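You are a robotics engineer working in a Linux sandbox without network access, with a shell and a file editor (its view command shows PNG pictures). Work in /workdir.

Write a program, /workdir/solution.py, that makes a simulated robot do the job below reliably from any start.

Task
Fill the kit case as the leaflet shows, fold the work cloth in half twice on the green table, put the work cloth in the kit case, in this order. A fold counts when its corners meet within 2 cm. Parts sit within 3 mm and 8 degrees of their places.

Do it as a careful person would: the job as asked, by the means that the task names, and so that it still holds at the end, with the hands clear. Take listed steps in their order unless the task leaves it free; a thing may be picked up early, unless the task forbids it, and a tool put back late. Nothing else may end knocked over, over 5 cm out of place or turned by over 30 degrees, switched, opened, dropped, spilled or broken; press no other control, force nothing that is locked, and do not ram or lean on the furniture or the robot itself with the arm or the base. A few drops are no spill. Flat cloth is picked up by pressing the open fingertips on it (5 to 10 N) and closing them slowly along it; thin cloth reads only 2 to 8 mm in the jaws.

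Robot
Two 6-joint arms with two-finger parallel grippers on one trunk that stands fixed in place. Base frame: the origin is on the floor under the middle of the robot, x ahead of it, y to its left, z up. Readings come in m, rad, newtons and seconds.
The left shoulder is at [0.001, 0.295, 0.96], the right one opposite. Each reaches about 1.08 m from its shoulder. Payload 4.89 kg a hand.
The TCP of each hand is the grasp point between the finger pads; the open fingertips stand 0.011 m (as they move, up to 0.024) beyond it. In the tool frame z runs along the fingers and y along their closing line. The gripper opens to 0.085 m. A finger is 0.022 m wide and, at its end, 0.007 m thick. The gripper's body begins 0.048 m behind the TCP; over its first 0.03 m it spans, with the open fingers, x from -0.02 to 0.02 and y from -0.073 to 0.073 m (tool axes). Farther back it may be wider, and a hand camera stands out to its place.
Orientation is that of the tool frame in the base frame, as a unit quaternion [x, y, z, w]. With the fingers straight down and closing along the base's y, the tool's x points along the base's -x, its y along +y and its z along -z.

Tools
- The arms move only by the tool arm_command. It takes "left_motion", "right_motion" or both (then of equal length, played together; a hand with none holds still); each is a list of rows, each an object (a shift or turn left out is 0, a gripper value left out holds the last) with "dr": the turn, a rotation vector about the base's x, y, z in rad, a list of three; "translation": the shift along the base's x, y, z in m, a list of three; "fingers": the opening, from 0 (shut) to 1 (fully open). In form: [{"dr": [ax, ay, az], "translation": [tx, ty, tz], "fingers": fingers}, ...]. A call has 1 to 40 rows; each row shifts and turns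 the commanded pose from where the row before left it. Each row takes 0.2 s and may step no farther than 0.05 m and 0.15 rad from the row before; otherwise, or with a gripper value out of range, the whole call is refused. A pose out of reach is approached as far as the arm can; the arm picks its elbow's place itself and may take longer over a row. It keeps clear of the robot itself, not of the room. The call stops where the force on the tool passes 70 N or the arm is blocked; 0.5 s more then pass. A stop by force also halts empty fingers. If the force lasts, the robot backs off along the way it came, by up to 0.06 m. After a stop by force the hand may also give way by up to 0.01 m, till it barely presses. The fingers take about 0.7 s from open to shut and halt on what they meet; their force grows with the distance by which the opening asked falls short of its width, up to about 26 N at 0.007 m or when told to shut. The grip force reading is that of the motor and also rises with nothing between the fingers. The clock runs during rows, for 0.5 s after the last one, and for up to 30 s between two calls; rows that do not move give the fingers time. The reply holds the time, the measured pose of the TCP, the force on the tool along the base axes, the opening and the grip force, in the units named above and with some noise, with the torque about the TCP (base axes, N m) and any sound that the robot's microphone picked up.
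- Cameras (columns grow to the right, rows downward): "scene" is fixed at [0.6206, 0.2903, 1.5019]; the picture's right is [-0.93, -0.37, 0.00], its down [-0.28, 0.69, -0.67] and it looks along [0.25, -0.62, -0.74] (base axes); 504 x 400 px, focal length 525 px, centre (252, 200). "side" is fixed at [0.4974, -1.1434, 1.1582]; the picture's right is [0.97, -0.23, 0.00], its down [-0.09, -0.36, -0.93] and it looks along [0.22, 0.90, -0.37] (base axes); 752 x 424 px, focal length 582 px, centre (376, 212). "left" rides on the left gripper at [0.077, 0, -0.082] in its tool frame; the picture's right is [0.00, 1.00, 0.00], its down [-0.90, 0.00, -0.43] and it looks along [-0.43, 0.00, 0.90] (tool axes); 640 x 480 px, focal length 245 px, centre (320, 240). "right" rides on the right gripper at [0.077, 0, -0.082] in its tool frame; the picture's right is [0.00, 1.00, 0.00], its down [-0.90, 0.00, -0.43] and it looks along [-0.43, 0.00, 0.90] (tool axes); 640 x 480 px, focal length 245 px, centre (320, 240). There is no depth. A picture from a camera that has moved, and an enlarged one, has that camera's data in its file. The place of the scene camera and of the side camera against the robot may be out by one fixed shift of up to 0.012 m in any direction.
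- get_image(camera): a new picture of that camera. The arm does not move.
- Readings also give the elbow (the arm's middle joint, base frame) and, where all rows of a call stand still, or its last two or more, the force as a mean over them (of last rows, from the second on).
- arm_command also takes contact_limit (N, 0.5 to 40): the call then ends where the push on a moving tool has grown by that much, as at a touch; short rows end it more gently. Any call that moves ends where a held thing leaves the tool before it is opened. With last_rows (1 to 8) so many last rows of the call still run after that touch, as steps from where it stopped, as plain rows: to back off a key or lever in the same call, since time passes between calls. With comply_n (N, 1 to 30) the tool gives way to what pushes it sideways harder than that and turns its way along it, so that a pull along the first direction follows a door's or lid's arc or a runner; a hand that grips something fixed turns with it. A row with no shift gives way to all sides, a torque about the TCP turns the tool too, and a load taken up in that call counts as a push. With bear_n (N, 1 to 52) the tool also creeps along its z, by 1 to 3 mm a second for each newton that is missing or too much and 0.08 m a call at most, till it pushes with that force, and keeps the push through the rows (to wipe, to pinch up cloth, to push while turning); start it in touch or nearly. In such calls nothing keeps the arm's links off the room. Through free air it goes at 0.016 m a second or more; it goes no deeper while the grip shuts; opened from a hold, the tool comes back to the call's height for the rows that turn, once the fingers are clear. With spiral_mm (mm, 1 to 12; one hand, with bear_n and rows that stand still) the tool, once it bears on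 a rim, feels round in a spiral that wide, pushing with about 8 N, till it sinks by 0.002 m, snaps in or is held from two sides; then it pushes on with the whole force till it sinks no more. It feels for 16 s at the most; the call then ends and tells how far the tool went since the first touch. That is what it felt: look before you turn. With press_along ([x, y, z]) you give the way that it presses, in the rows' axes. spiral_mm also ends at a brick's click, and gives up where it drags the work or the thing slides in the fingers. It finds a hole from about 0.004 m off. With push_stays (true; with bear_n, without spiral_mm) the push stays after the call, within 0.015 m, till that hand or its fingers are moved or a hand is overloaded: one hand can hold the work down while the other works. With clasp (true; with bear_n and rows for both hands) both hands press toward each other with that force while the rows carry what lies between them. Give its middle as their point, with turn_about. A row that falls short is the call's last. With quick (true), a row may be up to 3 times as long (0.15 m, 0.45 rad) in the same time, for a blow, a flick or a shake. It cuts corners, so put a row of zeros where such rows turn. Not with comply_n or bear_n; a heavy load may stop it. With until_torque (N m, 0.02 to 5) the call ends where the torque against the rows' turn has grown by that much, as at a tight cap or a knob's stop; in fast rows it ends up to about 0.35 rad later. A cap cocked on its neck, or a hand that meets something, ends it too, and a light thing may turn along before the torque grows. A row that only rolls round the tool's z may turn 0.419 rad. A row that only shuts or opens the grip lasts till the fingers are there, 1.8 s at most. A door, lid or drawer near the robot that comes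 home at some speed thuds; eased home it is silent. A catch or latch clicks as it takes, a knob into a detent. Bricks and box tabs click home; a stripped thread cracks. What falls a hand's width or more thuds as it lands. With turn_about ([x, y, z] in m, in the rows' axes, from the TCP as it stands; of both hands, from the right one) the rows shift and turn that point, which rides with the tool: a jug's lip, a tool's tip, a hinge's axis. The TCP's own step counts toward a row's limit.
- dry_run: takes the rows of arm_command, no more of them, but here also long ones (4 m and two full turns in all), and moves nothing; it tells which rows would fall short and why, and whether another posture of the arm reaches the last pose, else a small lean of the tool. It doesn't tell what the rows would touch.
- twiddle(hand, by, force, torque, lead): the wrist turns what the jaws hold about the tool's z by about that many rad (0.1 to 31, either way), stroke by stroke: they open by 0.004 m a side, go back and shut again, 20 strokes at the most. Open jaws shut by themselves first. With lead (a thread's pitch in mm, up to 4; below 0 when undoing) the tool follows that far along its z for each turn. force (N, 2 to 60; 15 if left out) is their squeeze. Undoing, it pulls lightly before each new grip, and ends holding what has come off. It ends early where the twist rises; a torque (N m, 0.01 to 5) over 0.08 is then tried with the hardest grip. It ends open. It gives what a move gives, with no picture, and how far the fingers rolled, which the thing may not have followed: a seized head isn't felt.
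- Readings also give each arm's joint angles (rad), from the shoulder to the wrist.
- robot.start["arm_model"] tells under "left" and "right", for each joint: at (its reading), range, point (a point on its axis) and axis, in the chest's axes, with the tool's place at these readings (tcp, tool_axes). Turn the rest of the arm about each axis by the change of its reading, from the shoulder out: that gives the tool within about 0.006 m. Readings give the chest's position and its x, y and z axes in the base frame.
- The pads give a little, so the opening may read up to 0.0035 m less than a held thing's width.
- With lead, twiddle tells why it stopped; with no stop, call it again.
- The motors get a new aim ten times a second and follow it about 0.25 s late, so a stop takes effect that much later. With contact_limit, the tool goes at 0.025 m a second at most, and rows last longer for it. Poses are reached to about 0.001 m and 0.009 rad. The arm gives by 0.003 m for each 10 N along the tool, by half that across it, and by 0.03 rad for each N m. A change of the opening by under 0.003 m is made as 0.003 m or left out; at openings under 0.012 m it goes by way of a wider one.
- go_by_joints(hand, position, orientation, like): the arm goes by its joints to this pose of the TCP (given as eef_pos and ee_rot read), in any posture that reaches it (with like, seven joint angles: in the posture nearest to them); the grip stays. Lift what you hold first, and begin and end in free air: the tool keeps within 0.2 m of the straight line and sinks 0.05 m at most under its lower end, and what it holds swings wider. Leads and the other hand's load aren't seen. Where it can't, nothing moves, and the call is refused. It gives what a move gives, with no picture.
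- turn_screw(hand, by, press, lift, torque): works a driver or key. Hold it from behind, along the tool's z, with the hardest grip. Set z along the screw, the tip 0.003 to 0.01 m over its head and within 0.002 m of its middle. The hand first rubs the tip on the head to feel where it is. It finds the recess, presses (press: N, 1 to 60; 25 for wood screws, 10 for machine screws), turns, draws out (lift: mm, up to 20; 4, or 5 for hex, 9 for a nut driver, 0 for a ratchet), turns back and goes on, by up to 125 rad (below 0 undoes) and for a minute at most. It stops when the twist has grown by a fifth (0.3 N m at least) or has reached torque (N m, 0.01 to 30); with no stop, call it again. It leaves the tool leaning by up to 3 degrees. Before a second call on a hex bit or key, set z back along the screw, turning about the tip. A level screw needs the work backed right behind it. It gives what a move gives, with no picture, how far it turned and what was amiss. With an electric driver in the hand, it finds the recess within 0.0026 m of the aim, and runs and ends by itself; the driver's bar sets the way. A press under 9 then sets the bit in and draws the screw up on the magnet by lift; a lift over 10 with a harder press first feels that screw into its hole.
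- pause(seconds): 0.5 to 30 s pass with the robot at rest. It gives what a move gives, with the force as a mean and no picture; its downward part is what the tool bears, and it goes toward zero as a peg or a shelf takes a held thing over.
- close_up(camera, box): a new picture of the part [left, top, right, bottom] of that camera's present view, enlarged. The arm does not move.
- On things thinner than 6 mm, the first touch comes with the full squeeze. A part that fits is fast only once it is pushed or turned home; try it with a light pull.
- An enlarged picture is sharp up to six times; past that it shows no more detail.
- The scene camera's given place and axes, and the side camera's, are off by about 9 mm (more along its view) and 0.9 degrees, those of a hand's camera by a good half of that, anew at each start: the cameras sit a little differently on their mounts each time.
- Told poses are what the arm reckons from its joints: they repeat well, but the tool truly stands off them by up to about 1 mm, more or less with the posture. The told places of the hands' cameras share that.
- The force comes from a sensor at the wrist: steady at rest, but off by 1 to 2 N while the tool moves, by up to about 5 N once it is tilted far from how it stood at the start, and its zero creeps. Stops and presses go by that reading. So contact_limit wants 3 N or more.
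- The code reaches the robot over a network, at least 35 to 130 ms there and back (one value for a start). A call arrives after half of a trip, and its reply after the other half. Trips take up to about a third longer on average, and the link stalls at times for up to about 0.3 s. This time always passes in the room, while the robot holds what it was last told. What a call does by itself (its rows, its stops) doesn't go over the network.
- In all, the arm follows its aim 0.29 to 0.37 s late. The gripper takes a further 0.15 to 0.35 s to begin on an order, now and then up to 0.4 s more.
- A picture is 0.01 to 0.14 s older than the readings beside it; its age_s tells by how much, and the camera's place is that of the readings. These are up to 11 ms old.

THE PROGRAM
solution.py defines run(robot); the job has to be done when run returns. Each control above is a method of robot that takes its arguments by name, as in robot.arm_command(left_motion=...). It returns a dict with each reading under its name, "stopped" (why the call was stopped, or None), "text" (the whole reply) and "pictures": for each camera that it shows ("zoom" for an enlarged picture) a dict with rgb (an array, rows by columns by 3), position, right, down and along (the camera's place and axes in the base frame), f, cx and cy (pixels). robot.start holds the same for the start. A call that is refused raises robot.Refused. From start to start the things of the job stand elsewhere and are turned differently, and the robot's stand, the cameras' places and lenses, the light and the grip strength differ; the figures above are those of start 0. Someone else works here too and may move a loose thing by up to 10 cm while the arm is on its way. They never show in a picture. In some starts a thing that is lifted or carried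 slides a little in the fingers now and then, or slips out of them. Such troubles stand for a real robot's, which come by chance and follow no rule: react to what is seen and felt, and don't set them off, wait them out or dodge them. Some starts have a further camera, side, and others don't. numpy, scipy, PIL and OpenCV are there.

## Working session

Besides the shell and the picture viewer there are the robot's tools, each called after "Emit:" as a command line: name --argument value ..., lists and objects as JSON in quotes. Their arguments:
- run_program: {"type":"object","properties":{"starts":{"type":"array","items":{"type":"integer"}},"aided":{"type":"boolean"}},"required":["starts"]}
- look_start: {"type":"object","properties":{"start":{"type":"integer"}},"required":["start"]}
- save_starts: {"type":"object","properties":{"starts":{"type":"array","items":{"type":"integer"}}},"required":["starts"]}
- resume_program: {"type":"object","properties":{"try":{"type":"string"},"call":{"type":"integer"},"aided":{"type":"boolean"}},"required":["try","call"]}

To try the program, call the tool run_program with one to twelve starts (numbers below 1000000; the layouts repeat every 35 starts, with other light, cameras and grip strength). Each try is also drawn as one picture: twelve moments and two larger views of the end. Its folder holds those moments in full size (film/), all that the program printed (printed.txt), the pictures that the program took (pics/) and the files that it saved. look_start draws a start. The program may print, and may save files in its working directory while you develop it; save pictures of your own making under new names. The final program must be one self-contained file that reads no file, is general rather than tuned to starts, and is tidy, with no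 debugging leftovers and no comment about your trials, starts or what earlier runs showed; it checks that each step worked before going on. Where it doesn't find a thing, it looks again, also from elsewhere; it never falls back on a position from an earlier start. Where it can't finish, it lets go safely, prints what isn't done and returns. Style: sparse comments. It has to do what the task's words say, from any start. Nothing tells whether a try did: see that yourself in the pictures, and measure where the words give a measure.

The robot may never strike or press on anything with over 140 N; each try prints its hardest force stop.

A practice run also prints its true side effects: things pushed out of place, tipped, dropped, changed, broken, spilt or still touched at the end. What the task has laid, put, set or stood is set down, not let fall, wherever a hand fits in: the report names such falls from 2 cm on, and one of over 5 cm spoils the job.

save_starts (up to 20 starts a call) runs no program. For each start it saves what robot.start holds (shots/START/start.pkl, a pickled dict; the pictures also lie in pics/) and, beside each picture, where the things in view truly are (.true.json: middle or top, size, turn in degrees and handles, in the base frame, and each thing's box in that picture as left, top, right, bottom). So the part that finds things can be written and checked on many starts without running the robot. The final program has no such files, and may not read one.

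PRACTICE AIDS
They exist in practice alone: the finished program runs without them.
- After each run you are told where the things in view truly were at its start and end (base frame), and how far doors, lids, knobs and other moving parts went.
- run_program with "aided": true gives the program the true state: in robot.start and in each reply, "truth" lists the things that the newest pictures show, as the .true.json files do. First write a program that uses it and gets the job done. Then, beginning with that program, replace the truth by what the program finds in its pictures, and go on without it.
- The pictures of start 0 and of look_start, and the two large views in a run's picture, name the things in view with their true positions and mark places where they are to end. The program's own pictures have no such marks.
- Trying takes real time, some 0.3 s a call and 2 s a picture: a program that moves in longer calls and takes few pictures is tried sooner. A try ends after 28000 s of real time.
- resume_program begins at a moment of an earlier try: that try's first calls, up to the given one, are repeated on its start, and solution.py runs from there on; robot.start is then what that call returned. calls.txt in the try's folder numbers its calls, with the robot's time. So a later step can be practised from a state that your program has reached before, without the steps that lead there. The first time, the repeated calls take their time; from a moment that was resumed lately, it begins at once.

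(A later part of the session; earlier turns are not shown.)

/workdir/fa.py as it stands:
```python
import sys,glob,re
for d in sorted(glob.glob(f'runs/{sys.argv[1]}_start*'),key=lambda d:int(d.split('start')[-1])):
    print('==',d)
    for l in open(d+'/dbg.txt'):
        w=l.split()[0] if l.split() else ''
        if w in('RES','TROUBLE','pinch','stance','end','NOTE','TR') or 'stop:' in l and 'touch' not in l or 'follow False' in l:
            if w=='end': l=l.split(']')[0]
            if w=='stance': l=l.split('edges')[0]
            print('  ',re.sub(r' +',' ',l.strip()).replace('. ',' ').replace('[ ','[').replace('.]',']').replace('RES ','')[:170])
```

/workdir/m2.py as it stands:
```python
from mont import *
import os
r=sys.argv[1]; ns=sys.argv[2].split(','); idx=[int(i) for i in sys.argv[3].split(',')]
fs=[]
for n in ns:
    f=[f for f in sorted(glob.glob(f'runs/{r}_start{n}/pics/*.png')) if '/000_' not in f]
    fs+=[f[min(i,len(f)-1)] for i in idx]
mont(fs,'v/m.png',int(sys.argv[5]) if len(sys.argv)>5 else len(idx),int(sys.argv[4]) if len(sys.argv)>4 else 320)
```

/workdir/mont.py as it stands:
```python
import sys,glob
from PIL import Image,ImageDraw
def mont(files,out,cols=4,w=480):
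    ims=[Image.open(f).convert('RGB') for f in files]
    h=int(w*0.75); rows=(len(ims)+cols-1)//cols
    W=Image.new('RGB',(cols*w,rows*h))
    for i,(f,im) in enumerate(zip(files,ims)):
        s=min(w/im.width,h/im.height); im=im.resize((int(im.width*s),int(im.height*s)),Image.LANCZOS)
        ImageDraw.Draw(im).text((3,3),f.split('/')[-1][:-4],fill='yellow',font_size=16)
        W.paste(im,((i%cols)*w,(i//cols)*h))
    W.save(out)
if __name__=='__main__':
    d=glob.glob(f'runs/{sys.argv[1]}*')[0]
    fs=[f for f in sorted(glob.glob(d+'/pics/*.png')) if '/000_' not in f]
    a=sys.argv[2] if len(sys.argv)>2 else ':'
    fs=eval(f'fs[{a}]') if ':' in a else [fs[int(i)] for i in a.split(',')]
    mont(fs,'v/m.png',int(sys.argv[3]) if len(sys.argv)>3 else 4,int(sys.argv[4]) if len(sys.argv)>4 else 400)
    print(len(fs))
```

Emit:
run_program --starts '[0,1,2,14,19,34,8]' --aided true

```text
start 0: the program ran to its end; ended at 120 s after 63 calls; force stops 0; side effects: none; picture: runs/045_start0/film.png
truly, at the start (base frame, m): kit case middle [0.79, -0.303, 0.755], turned -85.0 degrees; amber bead tube middle [0.814, -0.135, 0.772], turned -90.0 degrees; rose kit spool middle [0.75, -0.135, 0.766], turned -90.0 degrees; mint kit spool middle [0.815, -0.069, 0.766], turned -90.0 degrees; blue bead tube middle [0.751, -0.069, 0.772], turned -90.0 degrees; clasp tin middle [0.678, -0.133, 0.759], turned -90.0 degrees; needle case middle [0.872, -0.135, 0.77], turned -90.0 degrees; glue stick middle [0.873, -0.069, 0.775], turned -90.0 degrees; wax block middle [0.679, -0.066, 0.76], turned 0.0 degrees; work cloth middle [0.831, -0.6, 0.741], its own corners [[0.685, -0.477, 0.741], [0.706, -0.736, 0.741], [0.968, -0.719, 0.741], [0.947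, -0.46, 0.741]], 100% lying open; green table top [0.9, -0.145, 0.74], turned -90.0 degrees; kit case top [0.854, -0.297, 0.746], turned -85.0 degrees; teal t-shirt middle [0.757, 0.217, 0.762], its own corners (two of the hem, then the upper outer ends) [[0.706, 0.21, 0.745], [0.725, 0.219, 0.742], [0.795, 0.16, 0.741], [0.673, 0.295, 0.741]], the middle of its top edge [0.805, 0.261, 0.742], 23% lying open; goods tray middle [0.769, -0.102, 0.746], turned -90.0 degrees
truly, at the end (base frame, m): kit case middle [0.79, -0.303, 0.755], turned -85.0 degrees; amber bead tube middle [0.814, -0.135, 0.772], turned -90.0 degrees; rose kit spool middle [0.75, -0.135, 0.766], turned -90.0 degrees; mint kit spool middle [0.815, -0.069, 0.766], turned -90.0 degrees; blue bead tube middle [0.751, -0.069, 0.772], turned -90.0 degrees; clasp tin middle [0.678, -0.133, 0.759], turned -90.0 degrees; needle case middle [0.872, -0.135, 0.77], turned -90.0 degrees; glue stick middle [0.873, -0.069, 0.775], turned -90.0 degrees; wax block middle [0.679, -0.066, 0.76], turned 0.0 degrees; work cloth middle [0.81, -0.645, 0.741], its own corners [[0.875, -0.511, 0.741], [0.874, -0.769, 0.731], [0.874, -0.768, 0.733], [0.867, -0.512, 0.743]], 52% lying open; green table top [0.9, -0.145, 0.74], turned -90.0 degrees; kit case top [0.854, -0.297, 0.746], turned -85.0 degrees; calculator middle [0.45, -0.88, 0.81], turned 174.0 degrees; rubber stamp middle [0.48, -1.0, 0.839], turned -172.0 degrees; teal t-shirt middle [0.757, 0.217, 0.762], its own corners (two of the hem, then the upper outer ends) [[0.706, 0.21, 0.745], [0.725, 0.219, 0.742], [0.795, 0.16, 0.741], [0.673, 0.295, 0.741]], the middle of its top edge [0.805, 0.261, 0.742], 23% lying open
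TROUBLE the right arm did not reach [ 0.809 -0.774  0.785]

start 1: the program ran to its end; ended at 195 s after 89 calls; force stops 0; side effects: none; picture: runs/045_start1/film.png
truly, at the start (base frame, m): kit case middle [0.78, -0.268, 0.755], turned -96.0 degrees; amber bead tube middle [0.797, -0.079, 0.772], turned -85.0 degrees; rose kit spool middle [0.733, -0.084, 0.766], turned -85.0 degrees; mint kit spool middle [0.791, -0.013, 0.766], turned -85.0 degrees; blue bead tube middle [0.728, -0.018, 0.772], turned -85.0 degrees; clasp tin middle [0.661, -0.089, 0.759], turned -85.0 degrees; needle case middle [0.855, -0.074, 0.77], turned -85.0 degrees; glue stick middle [0.849, -0.008, 0.775], turned -85.0 degrees; wax block middle [0.656, -0.022, 0.76], turned 5.0 degrees; work cloth middle [0.752, -0.542, 0.741], its own corners [[0.64, -0.387, 0.741], [0.598, -0.644, 0.741], [0.857, -0.69, 0.741], [0.898, -0.433, 0.741]], 100% lying open; green table top [0.9, -0.095, 0.74], turned -90.0 degrees; kit case top [0.844, -0.275, 0.746], turned -96.0 degrees; goods tray middle [0.748, -0.05, 0.746], turned -85.0 degrees; teal t-shirt middle [0.757, 0.267, 0.762], its own corners (two of the hem, then the upper outer ends) [[0.706, 0.26, 0.745], [0.725, 0.269, 0.742], [0.795, 0.21, 0.741], [0.673, 0.345, 0.741]], the middle of its top edge [0.805, 0.311, 0.742], 23% lying open
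truly, at the end (base frame, m): kit case middle [0.78, -0.268, 0.755], turned -96.0 degrees; amber bead tube middle [0.797, -0.079, 0.772], turned -85.0 degrees; rose kit spool middle [0.733, -0.084, 0.766], turned -85.0 degrees; mint kit spool middle [0.791, -0.013, 0.766], turned -85.0 degrees; blue bead tube middle [0.728, -0.018, 0.772], turned -85.0 degrees; clasp tin middle [0.661, -0.089, 0.759], turned -85.0 degrees; needle case middle [0.855, -0.074, 0.77], turned -85.0 degrees; glue stick middle [0.849, -0.008, 0.775], turned -85.0 degrees; wax block middle [0.656, -0.022, 0.76], turned 5.0 degrees; work cloth middle [0.846, -0.269, 0.751], its own corners [[0.773, -0.321, 0.747], [0.773, -0.321, 0.753], [0.775, -0.324, 0.751], [0.782, -0.321, 0.749]], 28% lying open; green table top [0.9, -0.095, 0.74], turned -90.0 degrees; kit case top [0.844, -0.275, 0.746], turned -96.0 degrees; kit leaflet middle [1.122, -0.22, 0.873], turned -90.0 degrees; goods tray middle [0.748, -0.05, 0.746], turned -85.0 degrees; teal t-shirt middle [0.757, 0.267, 0.762], its own corners (two of the hem, then the upper outer ends) [[0.706, 0.26, 0.745], [0.725, 0.269, 0.742], [0.795, 0.21, 0.741], [0.673, 0.345, 0.741]], the middle of its top edge [0.805, 0.311, 0.742], 23% lying open

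start 2: the program ran to its end; ended at 212 s after 102 calls; force stops 0; side effects: none; picture: runs/045_start2/film.png
truly, at the start (base frame, m): kit case middle [0.787, -0.156, 0.755], turned -85.0 degrees; amber bead tube middle [0.833, 0.022, 0.772], turned -89.0 degrees; rose kit spool middle [0.769, 0.02, 0.766], turned -89.0 degrees; mint kit spool middle [0.831, 0.088, 0.766], turned -89.0 degrees; blue bead tube middle [0.767, 0.086, 0.772], turned -89.0 degrees; clasp tin middle [0.697, 0.019, 0.759], turned -89.0 degrees; needle case middle [0.891, 0.023, 0.77], turned -89.0 degrees; glue stick middle [0.889, 0.089, 0.775], turned -89.0 degrees; wax block middle [0.695, 0.086, 0.76], turned 1.0 degrees; work cloth middle [0.732, -0.448, 0.741], its own corners [[0.61, -0.301, 0.741], [0.586, -0.56, 0.741], [0.847, -0.588, 0.741], [0.872, -0.329, 0.741]], 100% lying open; green table top [0.9, 0.005, 0.74], turned -90.0 degrees; kit case top [0.851, -0.15, 0.746], turned -85.0 degrees; goods tray middle [0.786, 0.053, 0.746], turned -89.0 degrees; calculator middle [0.45, -0.73, 0.81], turned 174.0 degrees; teal t-shirt middle [0.757, 0.367, 0.762], its own corners (two of the hem, then the upper outer ends) [[0.706, 0.36, 0.745], [0.725, 0.369, 0.742], [0.795, 0.31, 0.741], [0.673, 0.445, 0.741]], the middle of its top edge [0.805, 0.411, 0.742], 23% lying open
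truly, at the end (base frame, m): kit case middle [0.716, -0.15, 0.755], turned -84.0 degrees; amber bead tube middle [0.833, 0.022, 0.772], turned -89.0 degrees; rose kit spool middle [0.769, 0.02, 0.766], turned -89.0 degrees; mint kit spool middle [0.831, 0.088, 0.766], turned -89.0 degrees; blue bead tube middle [0.767, 0.086, 0.772], turned -89.0 degrees; clasp tin middle [0.697, 0.019, 0.759], turned -89.0 degrees; needle case middle [0.891, 0.023, 0.77], turned -89.0 degrees; glue stick middle [0.889, 0.089, 0.775], turned -89.0 degrees; wax block middle [0.695, 0.086, 0.76], turned 1.0 degrees; work cloth middle [0.78, -0.143, 0.751], its own corners [[0.721, -0.21, 0.747], [0.722, -0.207, 0.752], [0.722, -0.21, 0.751], [0.728, -0.21, 0.749]], 26% lying open; green table top [0.9, 0.005, 0.74], turned -90.0 degrees; kit case top [0.78, -0.143, 0.746], turned -84.0 degrees; goods tray middle [0.786, 0.053, 0.746], turned -89.0 degrees; kit leaflet middle [1.077, -0.095, 0.873], turned -93.0 degrees; teal t-shirt middle [0.757, 0.367, 0.762], its own corners (two of the hem, then the upper outer ends) [[0.706, 0.36, 0.745], [0.725, 0.369, 0.742], [0.795, 0.31, 0.741], [0.673, 0.445, 0.741]], the middle of its top edge [0.805, 0.411, 0.742], 23% lying open

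start 14: the program ran to its end; ended at 191 s after 97 calls; force stops 0; side effects: none; picture: runs/045_start14/film.png
truly, at the start (base frame, m): kit case middle [0.842, -0.213, 0.755], turned -95.0 degrees; amber bead tube middle [0.866, -0.032, 0.772], turned -88.0 degrees; rose kit spool middle [0.802, -0.035, 0.766], turned -88.0 degrees; mint kit spool middle [0.863, 0.034, 0.766], turned -88.0 degrees; blue bead tube middle [0.799, 0.031, 0.772], turned -88.0 degrees; clasp tin middle [0.73, -0.037, 0.759], turned -88.0 degrees; needle case middle [0.924, -0.03, 0.77], turned -88.0 degrees; glue stick middle [0.921, 0.036, 0.775], turned -88.0 degrees; wax block middle [0.727, 0.03, 0.76], turned 2.0 degrees; work cloth middle [0.789, -0.461, 0.741], its own corners [[0.654, -0.326, 0.741], [0.653, -0.586, 0.741], [0.916, -0.591, 0.741], [0.917, -0.331, 0.741]], 100% lying open; green table top [0.95, -0.045, 0.74], turned -90.0 degrees; kit case top [0.905, -0.218, 0.746], turned -95.0 degrees; goods tray middle [0.819, -0.001, 0.746], turned -88.0 degrees; teal t-shirt middle [0.808, 0.317, 0.762], its own corners (two of the hem, then the upper outer ends) [[0.756, 0.31, 0.745], [0.775, 0.318, 0.742], [0.845, 0.259, 0.741], [0.723, 0.395, 0.741]], the middle of its top edge [0.855, 0.361, 0.742], 23% lying open
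truly, at the end (base frame, m): kit case middle [0.842, -0.213, 0.755], turned -95.0 degrees; amber bead tube middle [0.866, -0.032, 0.772], turned -88.0 degrees; rose kit spool middle [0.802, -0.035, 0.766], turned -88.0 degrees; mint kit spool middle [0.863, 0.034, 0.766], turned -88.0 degrees; blue bead tube middle [0.799, 0.031, 0.772], turned -88.0 degrees; clasp tin middle [0.73, -0.037, 0.759], turned -88.0 degrees; needle case middle [0.924, -0.03, 0.77], turned -88.0 degrees; glue stick middle [0.921, 0.036, 0.775], turned -88.0 degrees; wax block middle [0.727, 0.03, 0.76], turned 2.0 degrees; work cloth middle [0.91, -0.219, 0.754], its own corners [[0.857, -0.282, 0.748], [0.841, -0.256, 0.752], [0.839, -0.273, 0.758], [0.836, -0.274, 0.753]], 28% lying open; green table top [0.95, -0.045, 0.74], turned -90.0 degrees; kit case top [0.905, -0.218, 0.746], turned -95.0 degrees; kit leaflet middle [1.133, -0.155, 0.873], turned -87.0 degrees; goods tray middle [0.819, -0.001, 0.746], turned -88.0 degrees

start 19: the program ran to its end; ended at 128 s after 63 calls; force stops 0; side effects: none; picture: runs/045_start19/film.png
truly, at the start (base frame, m): kit case middle [0.753, -0.299, 0.755], turned -93.0 degrees; amber bead tube middle [0.801, -0.133, 0.772], turned -90.0 degrees; rose kit spool middle [0.737, -0.133, 0.766], turned -90.0 degrees; mint kit spool middle [0.801, -0.067, 0.766], turned -90.0 degrees; blue bead tube middle [0.737, -0.067, 0.772], turned -90.0 degrees; clasp tin middle [0.665, -0.132, 0.759], turned -90.0 degrees; needle case middle [0.859, -0.133, 0.77], turned -90.0 degrees; glue stick middle [0.859, -0.067, 0.775], turned -90.0 degrees; wax block middle [0.665, -0.065, 0.76], turned 0.0 degrees; work cloth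 middle [0.829, -0.583, 0.741], its own corners [[0.673, -0.474, 0.741], [0.718, -0.73, 0.741], [0.977, -0.688, 0.741], [0.932, -0.432, 0.741]], 100% lying open; green table top [0.9, -0.145, 0.74], turned -90.0 degrees; kit case top [0.817, -0.302, 0.746], turned -93.0 degrees; teal t-shirt middle [0.757, 0.217, 0.762], its own corners (two of the hem, then the upper outer ends) [[0.706, 0.21, 0.745], [0.725, 0.218, 0.742], [0.795, 0.159, 0.741], [0.673, 0.295, 0.741]], the middle of its top edge [0.805, 0.261, 0.742], 23% lying open; goods tray middle [0.755, -0.1, 0.746], turned -90.0 degrees
truly, at the end (base frame, m): kit case middle [0.753, -0.299, 0.755], turned -93.0 degrees; amber bead tube middle [0.801, -0.133, 0.772], turned -90.0 degrees; rose kit spool middle [0.737, -0.133, 0.766], turned -90.0 degrees; mint kit spool middle [0.801, -0.067, 0.766], turned -90.0 degrees; blue bead tube middle [0.737, -0.067, 0.772], turned -90.0 degrees; clasp tin middle [0.665, -0.132, 0.759], turned -90.0 degrees; needle case middle [0.859, -0.133, 0.77], turned -90.0 degrees; glue stick middle [0.859, -0.067, 0.775], turned -90.0 degrees; wax block middle [0.665, -0.065, 0.76], turned 0.0 degrees; work cloth middle [0.807, -0.644, 0.742], its own corners [[0.866, -0.507, 0.741], [0.872, -0.766, 0.735], [0.872, -0.771, 0.734], [0.865, -0.513, 0.743]], 52% lying open; green table top [0.9, -0.145, 0.74], turned -90.0 degrees; kit case top [0.817, -0.302, 0.746], turned -93.0 degrees; calculator middle [0.45, -0.88, 0.81], turned 174.0 degrees; rubber stamp middle [0.48, -1.0, 0.839], turned -172.0 degrees; teal t-shirt middle [0.757, 0.217, 0.762], its own corners (two of the hem, then the upper outer ends) [[0.706, 0.21, 0.745], [0.725, 0.218, 0.742], [0.795, 0.159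, 0.741], [0.673, 0.295, 0.741]], the middle of its top edge [0.805, 0.261, 0.742], 23% lying open
TROUBLE the right arm did not reach [ 0.805 -0.777  0.785]

start 34: the program ran to its end; ended at 108 s after 63 calls; force stops 0; side effects: none; picture: runs/045_start34/film.png
truly, at the start (base frame, m): kit case middle [0.808, -0.263, 0.755], turned -94.0 degrees; amber bead tube middle [0.867, -0.084, 0.772], turned -90.0 degrees; rose kit spool middle [0.803, -0.083, 0.766], turned -90.0 degrees; mint kit spool middle [0.868, -0.018, 0.766], turned -90.0 degrees; blue bead tube middle [0.804, -0.017, 0.772], turned -90.0 degrees; clasp tin middle [0.731, -0.082, 0.759], turned -90.0 degrees; needle case middle [0.925, -0.084, 0.77], turned -90.0 degrees; glue stick middle [0.926, -0.018, 0.775], turned -90.0 degrees; wax block middle [0.732, -0.015, 0.76], turned 0.0 degrees; work cloth middle [0.78, -0.554, 0.741], its own corners [[0.647, -0.418, 0.741], [0.643, -0.678, 0.741], [0.906, -0.685, 0.741], [0.91, -0.425, 0.741]], 100% lying open; green table top [0.95, -0.095, 0.74], turned -90.0 degrees; kit case top [0.872, -0.268, 0.746], turned -94.0 degrees; goods tray middle [0.822, -0.05, 0.746], turned -90.0 degrees; teal t-shirt middle [0.807, 0.267, 0.762], its own corners (two of the hem, then the upper outer ends) [[0.756, 0.26, 0.745], [0.775, 0.269, 0.742], [0.845, 0.21, 0.741], [0.723, 0.345, 0.741]], the middle of its top edge [0.855, 0.311, 0.742], 23% lying open
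truly, at the end (base frame, m): kit case middle [0.808, -0.263, 0.755], turned -94.0 degrees; amber bead tube middle [0.867, -0.084, 0.772], turned -90.0 degrees; rose kit spool middle [0.803, -0.083, 0.766], turned -90.0 degrees; mint kit spool middle [0.868, -0.018, 0.766], turned -90.0 degrees; blue bead tube middle [0.804, -0.017, 0.772], turned -90.0 degrees; clasp tin middle [0.731, -0.082, 0.759], turned -90.0 degrees; needle case middle [0.925, -0.084, 0.77], turned -90.0 degrees; glue stick middle [0.926, -0.018, 0.775], turned -90.0 degrees; wax block middle [0.732, -0.015, 0.76], turned 0.0 degrees; work cloth middle [0.86, -0.594, 0.742], its own corners [[0.915, -0.456, 0.741], [0.923, -0.715, 0.734], [0.924, -0.721, 0.732], [0.924, -0.466, 0.741]], 54% lying open; green table top [0.95, -0.095, 0.74], turned -90.0 degrees; kit case top [0.872, -0.268, 0.746], turned -94.0 degrees; calculator middle [0.5, -0.83, 0.81], turned 174.0 degrees
TROUBLE the right arm did not reach [ 0.857 -0.727  0.785]

start 8: the program ran to its end; ended at 190 s after 82 calls; force stops 0; side effects: none; picture: runs/045_start8/film.png
truly, at the start (base frame, m): kit case middle [0.783, -0.14, 0.755], turned -90.0 degrees; amber bead tube middle [0.79, 0.021, 0.772], turned -88.0 degrees; rose kit spool middle [0.726, 0.018, 0.766], turned -88.0 degrees; mint kit spool middle [0.787, 0.086, 0.766], turned -88.0 degrees; blue bead tube middle [0.723, 0.084, 0.772], turned -88.0 degrees; clasp tin middle [0.654, 0.016, 0.759], turned -88.0 degrees; needle case middle [0.848, 0.023, 0.77], turned -88.0 degrees; glue stick middle [0.845, 0.089, 0.775], turned -88.0 degrees; wax block middle [0.651, 0.083, 0.76], turned 2.0 degrees; work cloth middle [0.837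, -0.445, 0.741], its own corners [[0.689, -0.324, 0.741], [0.714, -0.583, 0.741], [0.975, -0.562, 0.741], [0.951, -0.303, 0.741]], 100% lying open; green table top [0.9, 0.005, 0.74], turned -90.0 degrees; kit case top [0.847, -0.14, 0.746], turned -90.0 degrees; goods tray middle [0.742, 0.052, 0.746], turned -88.0 degrees; teal t-shirt middle [0.757, 0.367, 0.762], its own corners (two of the hem, then the upper outer ends) [[0.706, 0.36, 0.745], [0.725, 0.369, 0.742], [0.795, 0.31, 0.741], [0.673, 0.445, 0.741]], the middle of its top edge [0.805, 0.411, 0.742], 23% lying open; calculator middle [0.45, -0.73, 0.81], turned 174.0 degrees
truly, at the end (base frame, m): kit case middle [0.783, -0.14, 0.755], turned -90.0 degrees; amber bead tube middle [0.79, 0.021, 0.772], turned -88.0 degrees; rose kit spool middle [0.726, 0.018, 0.766], turned -88.0 degrees; mint kit spool middle [0.787, 0.086, 0.766], turned -88.0 degrees; blue bead tube middle [0.723, 0.084, 0.772], turned -88.0 degrees; clasp tin middle [0.654, 0.016, 0.759], turned -88.0 degrees; needle case middle [0.848, 0.023, 0.77], turned -88.0 degrees; glue stick middle [0.845, 0.089, 0.775], turned -88.0 degrees; wax block middle [0.651, 0.083, 0.76], turned 2.0 degrees; work cloth middle [0.85, -0.138, 0.751], its own corners [[0.783, -0.197, 0.747], [0.783, -0.195, 0.752], [0.785, -0.198, 0.751], [0.791, -0.198, 0.749]], 28% lying open; green table top [0.9, 0.005, 0.74], turned -90.0 degrees; kit case top [0.847, -0.14, 0.746], turned -90.0 degrees; kit leaflet middle [1.075, 0.0, 0.873], turned -91.0 degrees; goods tray middle [0.742, 0.052, 0.746], turned -88.0 degrees; teal t-shirt middle [0.757, 0.367, 0.762], its own corners (two of the hem, then the upper outer ends) [[0.706, 0.36, 0.745], [0.725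, 0.369, 0.742], [0.795, 0.31, 0.741], [0.673, 0.445, 0.741]], the middle of its top edge [0.805, 0.411, 0.742], 23% lying open
```

```bash
cd /workdir; python3 fa.py 045
```

```text
== runs/045_start0
   stance [0.609 -0.562] 5 lean 40 10 0.099
   pinch [39] None [(2.0, 6.6, 8.3), (2.0, 6.8, 1.1)]
   NOTE mids [44.4, 33.8] seen [-1.8, 1.8] hands [-0.3, 2.0]
   fold1 L [-8 -0] R [0 1] mid [39 -4] size [259 116] 300
   TROUBLE the right arm did not reach [0.809 -0.774 0.785]
   end max 258.0 centre [-77 -343] z -5.0 [-5 -15 -13 -3]
== runs/045_start1
   stance [0.643 -0.513] 0 lean 35 0 0.065
   pinch [39] None [(1.9, 7.5, 6.9), (1.9, 8.7, 1.4)]
   NOTE mids [18.9, 20.4] seen [-2.1, 2.1] hands [-1.0, 2.4]
   fold1 L [-8 -1] R [-1 0] mid [20 -1] size [260 112] 289
   pinch scoop [64] 2.5 [-1 -2.2 -1 ]
   fold2 [8 -0] max 10.0 mid [4 -64] moved [-1 -0] size [128 131] 170
   pinch scoop [81] 5.3 [0.3 -2.2 -0.6]
   end max 10.0 centre [2 6] z 5.0 [1 7 5 3]
== runs/045_start2
   stance [0.714 -0.432] 7 lean 25 0 0.055
   pinch [59] None [(2.0, 7.8, 4.7), (2.0, 8.1, 1.3)]
   NOTE mids [-1.3, 1.2] seen [-1.7, 1.7] hands [0.2, 2.1]
   fold1 L [-7 -1] R [2 -0] mid [-0 1] size [258 129] 328
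   pinch scoop [77] 2.4 [0.1 1.9 0.4]
   fold2 [2 -0] max 6.0 mid [5 -63] moved [-2 0] size [125 131] 167
   pinch scoop [94] 4.1 [-0.1 2.5 3.1]
   end max 7.0 centre [0 -0] z 5.0 [1 6 5 3]
== runs/045_start8
   stance [0.705 -0.42 ] 0 lean 25 0 0.055
   pinch [39] None [(1.9, 6.7, 4.9), (1.9, 8.6, 1.4)]
   NOTE mids [-2.8, 0.9] seen [-1.6, 1.6] hands [0.4, 1.9]
   fold1 L [-8 -1] R [0 1] mid [-1 0] size [258 128] 329
   pinch scoop [57] 2.2 [-0.7 2.1 0.6]
   fold2 [5 -1] max 8.0 mid [4 -63] moved [-2 1] size [127 130] 169
   pinch scoop [74] 4.8 [0.1 1.7 1.3]
   end max 9.0 centre [2 2] z 5.0 [1 6 5 3]
== runs/045_start14
   stance [0.691 -0.457] 0 lean 30 0 0.065
   pinch [39] None [(1.6, 7.2, 7.3), (1.9, 6.4, 1.0)]
   NOTE mids [19.8, 23.6] seen [-1.7, 1.7] hands [-0.4, 1.8]
   fold1 L [21 -11] R [0 -11] mid [22 1] size [260 107] 294
   pinch scoop [65] 2.6 [-2.1 -1.2 3.3]
   fold2 [-11 -7] max 30.0 mid [9 -64] moved [-3 -1] size [121 138] 176
   pinch scoop [89] 4.5 [-2.6 -1.4 4.3]
   end max 31.0 centre [5 1] z 8.0 [2 6 12 7]
== runs/045_start19
   stance [0.601 -0.544] 0 lean 35 10 0.105
   pinch [39] None [(1.5, 7.0, 7.5), (1.9, 6.7, 0.8)]
   NOTE mids [42.2, 44.7] seen [-1.6, 1.6] hands [-0.8, 1.7]
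   fold1 L [-1 -6] R [-0 -6] mid [43 2] size [263 107] 289
   TROUBLE the right arm did not reach [0.805 -0.777 0.785]
   end max 264.0 centre [6 -339] z -4.0 [-5 -11 -12 -3]
== runs/045_start34
   stance [0.653 -0.507] 0 lean 40 0 0.105
   pinch [39] None [(2.1, 6.9, 7.9), (2.1, 6.5, 1.3)]
   NOTE mids [40.9, 43.9] seen [-1.7, 1.7] hands [-0.2, 2.0]
   fold1 L [8 -11] R [2 -6] mid [42 2] size [258 110] 296
   TROUBLE the right arm did not reach [0.857 -0.727 0.785]
   end max 265.0 centre [11 -325] z -4.0 [-5 -12 -14 -5]
```

```bash
cd /workdir; for n in 14 34 19 0 1; do echo == $n; grep -A2 'follow' runs/045_start$n/dbg.txt | head -3 | cut -c1-150; done; python3 m2.py 045 14,34,0 8,9,10,11,12 320
```

```text
== 14
   follow True [ 0.692 -0.458] -0.1
   truth pairs [228, 229, 260, 260, 345, 347] [[-91, 130, -49], [-89, -130, -44], [136, -128, 1], [131, 132, 1]]
   [37] stop: touch [-0.2 -0.4  0. ] 
== 34
   follow True [ 0.654 -0.508] 0.0
   truth pairs [199, 201, 259, 260, 326, 329] [[-48, 131, -88], [-47, -128, -85], [135, -128, 1], [130, 132, 1]]
   [37] stop: touch [-0.4 -0.2  0.3] 
== 19
   follow True [ 0.602 -0.544] 0.0
   truth pairs [198, 200, 257, 260, 326, 327] [[-45, 130, -92], [-45, -127, -87], [135, -127, 1], [130, 133, 1]]
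   [37] stop: touch [-0.1 -0.4  0.1] 
== 0
   follow True [ 0.61  -0.562] 5.1
   truth pairs [197, 210, 259, 260, 322, 336] [[-42, 121, -94], [-65, -136, -68], [133, -131, 1], [130, 129, 1]]
   [37] stop: touch [0.6 0.9 0.3] 
== 1
   follow True [ 0.644 -0.512] 0.4
   truth pairs [228, 230, 260, 260, 344, 348] [[-92, 130, -49], [-92, -130, -45], [133, -131, 1], [130, 129, 1]]
   [37] stop: touch [-0.3 -1.1  0.1] 
```

View /workdir/v/m.png

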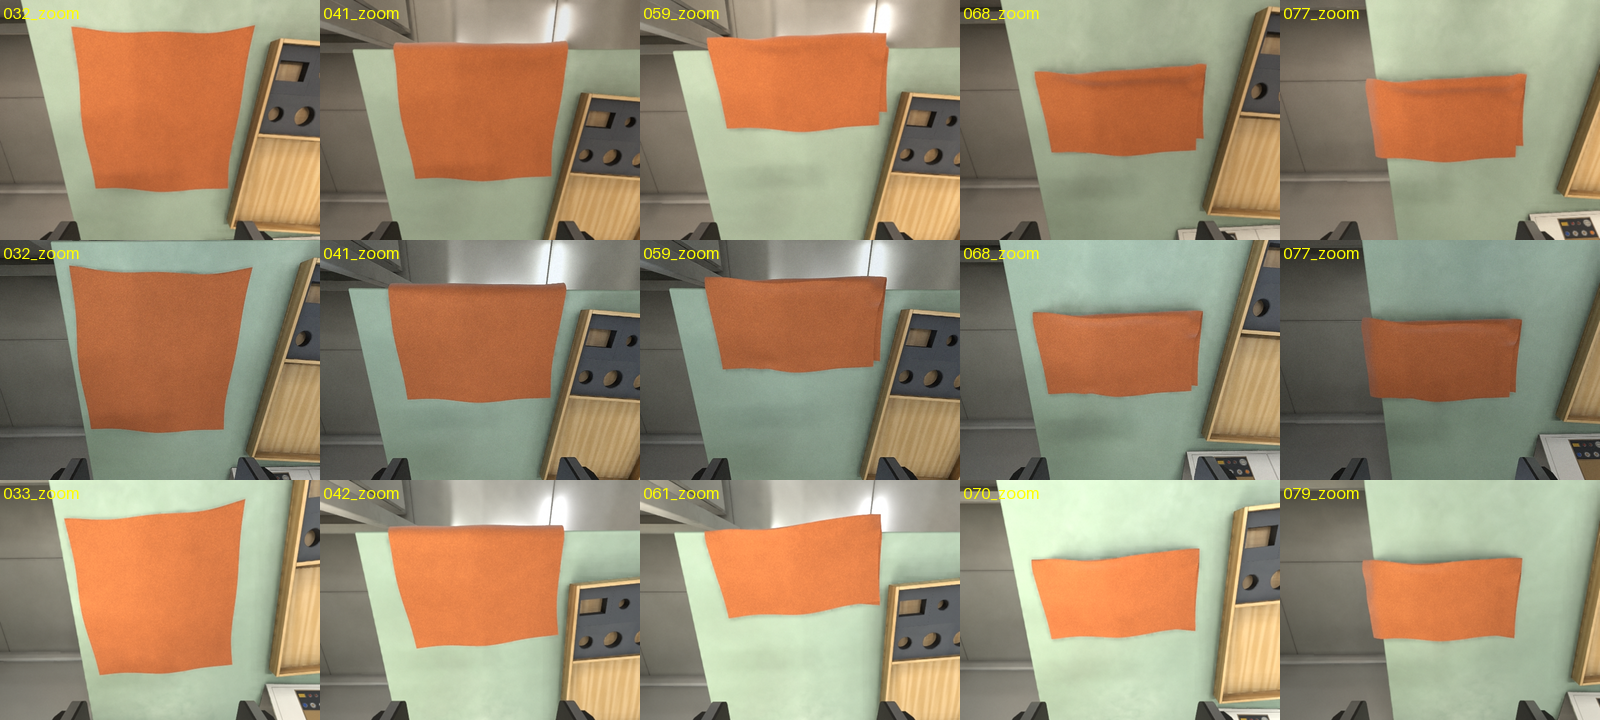

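```bash
cd /workdir; wc -l src/*; cat mk.sh; cat src/a_core.py src/b_view.py
```

```text
  159 src/a_core.py
  113 src/b_view.py
  345 src/c_things.py
  107 src/d_cell.py
  228 src/e_kit.py
  230 src/f_fold.py
   11 src/x_cloth.py
   30 src/x_collect.py
   45 src/x_exp.py
   10 src/x_kit.py
  104 src/x_log.py
    8 src/x_shape.py
 1390 total
#!/bin/sh
cd /workdir; cat src/[a-w]_*.py src/x_log.py src/x_$1.py > solution.py; python3 -c "import solution"
"""Fill the bracelet kit case, fold the work cloth twice and lay it in the case."""
from itertools import product

import cv2
import numpy as np
from scipy import ndimage
from scipy.optimize import least_squares
from scipy.spatial import cKDTree
from scipy.spatial.transform import Rotation

DEG = np.pi / 180
DOWN = Rotation.from_quat([0, 1, 0, 0])
UP = np.array([0.0, 0.0, 1.0])
TIP = 0.024
JAW = 0.085
CAMERA = np.array([0.077, 0.0, -0.082])
TABLE, TRAY, FLOOR, FOAM, RIM = 0.740, 0.744, 0.746, 0.760, 0.770
SLIDE = np.eye(6)[[0, 1, 5]]
TABLE_COLOUR = np.array([173, 195, 178])
TABLE_GREEN = np.array([-0.117, -0.089, 0.05, 0.045])
TRAY_COLOUR = np.array([0.0, 0.0, 0.05, 0.05])
FOAM_COLOUR = np.array([-0.03, 0.07, 0.08, 0.08])
WOOD_COLOUR = np.array([0.2, -0.37, 0.15, 0.07])
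WAX_GLARE = np.array([0.05, -0.52, 0.13, 0.05])
CLOTH_COLOUR = np.array([0.52, -0.43, 0.18, 0.085])


class Trouble(Exception):
    """A step did not work."""


def unit(v):
    return np.asarray(v, float) / np.linalg.norm(v)


def wrap(angle, period=2 * np.pi):
    return (angle + period / 2) % period - period / 2


def turn(angle):
    c, s = np.cos(angle), np.sin(angle)
    return np.array([[c, -s], [s, c]])


def heading(angle):
    return np.array([np.cos(angle), np.sin(angle)])


def about_z(angle):
    return Rotation.from_rotvec(UP * angle)


def yaw_of(rot):
    ahead = rot.apply([1, 0, 0])
    return np.arctan2(ahead[1], ahead[0])


def tip_rise(width):
    """How far the fingertips draw back from their shut place at this opening."""
    return 0.013 * (width / JAW) ** 2


def pose(xy, z, yaw=0.0, roll=0.0, tilt=0.0):
    """Place of the shut fingertips; tilt is about the closing line, roll is across it."""
    return np.array([xy[0], xy[1], z, yaw, roll, tilt], float)


def attitude(p):
    return Rotation.from_euler("ZXY", [p[3], p[4], -p[5]]) * DOWN


def raised(p, dz):
    return p + [0, 0, dz, 0, 0, 0]


def stretch(hand, p):
    """Distance that upper arm and forearm have to span for this pose."""
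    side = 1 if hand == "left" else -1
    z = attitude(p).apply(UP)
    d = p[:3] - 0.266 * z - [0.06, 0.42 * side, 0.96]
    azimuth = np.arctan2(d[1], d[0]) + side * np.arcsin(0.134 / np.hypot(d[0], d[1]))
    normal = np.array([-np.sin(azimuth), np.cos(azimuth), 0])
    d = d - 0.1 * unit(np.cross(z, normal))
    return np.linalg.norm(d - normal * (d @ normal))


class Arms:
    """Moves both arms through poses and keeps the newest readings."""

    def __init__(self, robot):
        self.robot = robot
        self.state = robot.start

    def frame(self, hand="right"):
        return np.array(self.state[hand + "_eef_pos"]), Rotation.from_quat(self.state[hand + "_ee_rot"])

    def at(self, hand="right"):
        tcp, rot = self.frame(hand)
        yaw, roll, pitch = (rot * DOWN.inv()).as_euler("ZXY")
        return np.array([*(tcp + rot.apply(UP * TIP)), yaw, roll, -pitch])

    def width(self, hand="right"):
        return self.state[hand + "_width"]

    def force(self, hand="right"):
        return np.array(self.state[hand + "_contact_force"])

    def play(self, rows, **options):
        """Sends rows for one or both hands; returns why the motion was stopped, if it was."""
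        for i in range(0, len(next(iter(rows.values()))), 40):
            motion = {hand + "_motion": r[i:i + 40] for hand, r in rows.items()}
            self.state = self.robot.arm_command(**motion, **options)
            if self.state["stopped"]:
                return self.state["stopped"]
        return None

    def plan(self, paths, step=0.04, swing=0.12):
        now = {hand: self.at(hand) for hand in paths}
        rows = {hand: [] for hand in paths}
        for goals in zip(*paths.values()):
            spans = [goal - now[hand] for hand, goal in zip(paths, goals)]
            count = int(np.ceil(max(max(np.linalg.norm(s[:3]) / step, np.abs(s[3:]).sum() / swing) for s in spans)))
            count = max(count, 1)
            for hand, goal in zip(paths, goals):
                way = np.linspace(now[hand], goal, count + 1)
                rots = [attitude(p) for p in way]
                tcps = [p[:3] - r.apply(UP * TIP) for p, r in zip(way, rots)]
                rows[hand] += [{"translation": (tcps[i + 1] - tcps[i]).tolist(),
                                "dr": (rots[i + 1] * rots[i].inv()).as_rotvec().tolist()} for i in range(count)]
                now[hand] = goal
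        return rows

    def move(self, right=None, left=None, step=0.04, swing=0.12, jaws=None, slack=0.012, **options):
        """Goes through the poses; unless a stop ends the move, the hands have to arrive."""
        paths = {hand: np.atleast_2d(p) for hand, p in (("right", right), ("left", left)) if p is not None}
        rows = self.plan(paths, step, swing)
        if jaws is not None:
            for r in rows.values():
                r[0]["fingers"] = min(1.0, jaws / JAW)
        stop = self.play(rows, **options)
        if stop:
            return stop
        for hand, path in paths.items():
            if self.miss(hand, path[-1]) > slack:
                self.play(self.plan({hand: path[-1:]}, step, swing), **options)
            if self.miss(hand, path[-1]) > slack:
                raise Trouble(f"the {hand} arm did not reach {np.round(path[-1][:3], 3)}")
        return None

    def miss(self, hand, goal):
        error = self.at(hand) - goal
        return max(np.linalg.norm(error[:3]), 0.15 * np.abs(error[3:]).max())

    def rest(self, rows=2):
        return self.play({"right": [{"translation": [0, 0, 0]}] * rows})

    def grip(self, widths, hands=("right",), **options):
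        rows = [{"fingers": float(np.clip(w / JAW, 0, 1))} for w in widths]
        return self.play({hand: rows for hand in hands}, **options)


def chroma(rgb):
    logs = np.log(rgb + np.float32(4))
    return logs[..., [0, 2]] - logs[..., [1]]


def likeness(rgb, colour):
    """1 at the colour (two log ratios, then the leeway in saturation and in hue), falling to 0."""
    off = (chroma(rgb) - np.float32(colour[:2])) @ np.float32(turn(np.arctan2(colour[1], colour[0])) / colour[2:])
    return np.exp(-np.sum(off ** 2, axis=-1) ** 2 / 8)


def level(xy, z):
    xy = np.asarray(xy, float)
    return np.concatenate([xy, np.broadcast_to(z, xy.shape[:-1])[..., None]], axis=-1)


class View:
    """A hand-camera picture with its geometry; mount is the camera's error on its bracket."""

    def __init__(self, picture, mount, gain=1.0):
        self.rgb = np.minimum(picture["rgb"] * np.float32(gain), np.float32(255 * np.min(gain)))
        self.f = picture["f"]
        self.centre = np.array([picture["cx"], picture["cy"]]) - 0.5
        self.told_eye = np.array(picture["position"], float)
        self.told_axes = Rotation.from_matrix([picture["right"], picture["down"], picture["along"]])
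        self.hidden = np.zeros(self.rgb.shape[:2], np.uint8)
        self.remount(mount)

    def remount(self, mount):
        self.eye = self.told_eye + self.told_axes.inv().apply(mount[:3])
        self.axes = (Rotation.from_rotvec(mount[3:6]) * self.told_axes).as_matrix()

    def project(self, points):
        d = (np.asarray(points) - self.eye) @ self.axes.T
        return self.centre + self.f * d[..., :2] / np.maximum(d[..., 2:], 1e-3)

    def locate(self, pixels, z):
        flat = (np.asarray(pixels, float) - self.centre) / self.f
        rays = flat @ self.axes[:2] + self.axes[2]
        return self.eye + rays * ((z - self.eye[2]) / np.minimum(rays[..., 2:], -1e-3))

    def scale(self, point):
        """Pixels to the metre at that point."""
        return self.f / max((point - self.eye) @ self.axes[2], 0.02)

    def cover(self, solids, margin=0.001):
        """Mask of the pixels that these convex solids take up."""
        mask = np.zeros(self.rgb.shape[:2], np.uint8)
        for solid in solids:
            hull = cv2.convexHull(np.clip(self.project(solid), -1e4, 1e4).astype(np.int32))
            cv2.fillConvexPoly(mask, hull, 1)
            cv2.polylines(mask, [hull], True, 1, max(1, int(2 * margin * self.scale(solid.mean(axis=0)))))
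        return mask

    def clear(self, pixels, mask=None):
        mask = self.hidden if mask is None else mask
        u, v = np.moveaxis(np.clip(pixels, 0, np.array(mask.shape[::-1]) - 1).astype(int), -1, 0)
        return self.inside(pixels) & (mask[v, u] == 0)

    def inside(self, pixels, margin=2):
        return np.all((pixels >= margin) & (pixels <= np.array(self.rgb.shape[1::-1]) - 1 - margin), axis=-1)

    def sample(self, pixels, layer=None):
        layer = self.rgb if layer is None else layer
        grid = np.asarray(pixels, np.float32)
        return cv2.remap(layer, grid[..., 0], grid[..., 1], cv2.INTER_LINEAR, borderMode=cv2.BORDER_REPLICATE)

    def plan(self, corner, shape, cell, z, yaw=0.0):
        """The picture laid flat at height z; rows run along x, columns along y."""
        xy = np.moveaxis(np.indices(shape), 0, -1) * cell @ turn(yaw).T + corner
        pixels = self.project(level(xy, z))
        return self.sample(pixels), self.clear(pixels)

    def edges(self, layer, points, tangents, reach):
        """Finds the edge across a contour: a fall to its right in a plain layer, any step in a coloured one."""
        at = self.project(points)
        along = self.project(points + 1e-4 * tangents) - at
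        normal = along[:, ::-1] * [-1, 1] / (np.linalg.norm(along, axis=1, keepdims=True) + 1e-12)
        steps = np.arange(-reach - 2, reach + 2.1, 0.5)
        profile = self.sample(at[:, None] + steps[:, None] * normal[:, None], layer)
        fall = -2 * ndimage.gaussian_filter1d(profile, 2, axis=1, order=1, mode="nearest")
        if fall.ndim == 3:
            fall = np.linalg.norm(fall, axis=2)
        peaks = (fall >= np.roll(fall, 1, 1)) & (fall >= np.roll(fall, -1, 1))
        worth = np.sqrt(np.maximum(fall, 0)) * peaks / (1 + (steps / reach) ** 2)
        k, i = np.arange(len(at)), 4 + worth[:, 4:-4].argmax(axis=1)
        before, peak, after = fall[k, i - 1], fall[k, i], fall[k, i + 1]
        found = peaks[k, i] & self.inside(at, reach + 2) & self.clear(at)
        offset = steps[i] + 0.25 * (after - before) / np.maximum(2 * peak - before - after, 1e-6)
        return at + np.where(found, offset, 0)[:, None] * normal, normal, np.where(found, peak, 0)

    def silhouette(self, points, count=72):
        """Points spread round the outline of a convex solid, with their tangents."""
        pixels = self.project(points)
        ring = cv2.convexHull(pixels.astype(np.float32), returnPoints=False).ravel()
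        following = np.roll(ring, -1)
        ends = np.r_[0, np.cumsum(np.linalg.norm(pixels[following] - pixels[ring], axis=1))]
        spot = np.interp((np.arange(count) + 0.5) / count * ends[-1], ends, np.arange(len(ends)))
        k = spot.astype(int)
        sides = points[following[k]] - points[ring[k]]
        return points[ring[k]] + (spot - k)[:, None] * sides, sides / np.linalg.norm(sides, axis=1, keepdims=True)


def balance(view):
    """Gains that give the green table, the commonest colour in front of the robot, its own colour."""
    flat, seen = view.plan([0.63, -0.55], (60, 160), 0.005, TABLE)
    pixels = flat[seen & (flat[..., 1] > 70)]
    ratios = chroma(pixels)
    counts, a, b = np.histogram2d(*ratios.T, bins=60, range=[(-0.45, 0.15), (-0.4, 0.2)])
    i, j = np.unravel_index(ndimage.gaussian_filter(counts, 2).argmax(), counts.shape)
    return TABLE_COLOUR / np.median(pixels[np.linalg.norm(ratios - [a[i], b[j]], axis=1) < 0.04], axis=0)
```

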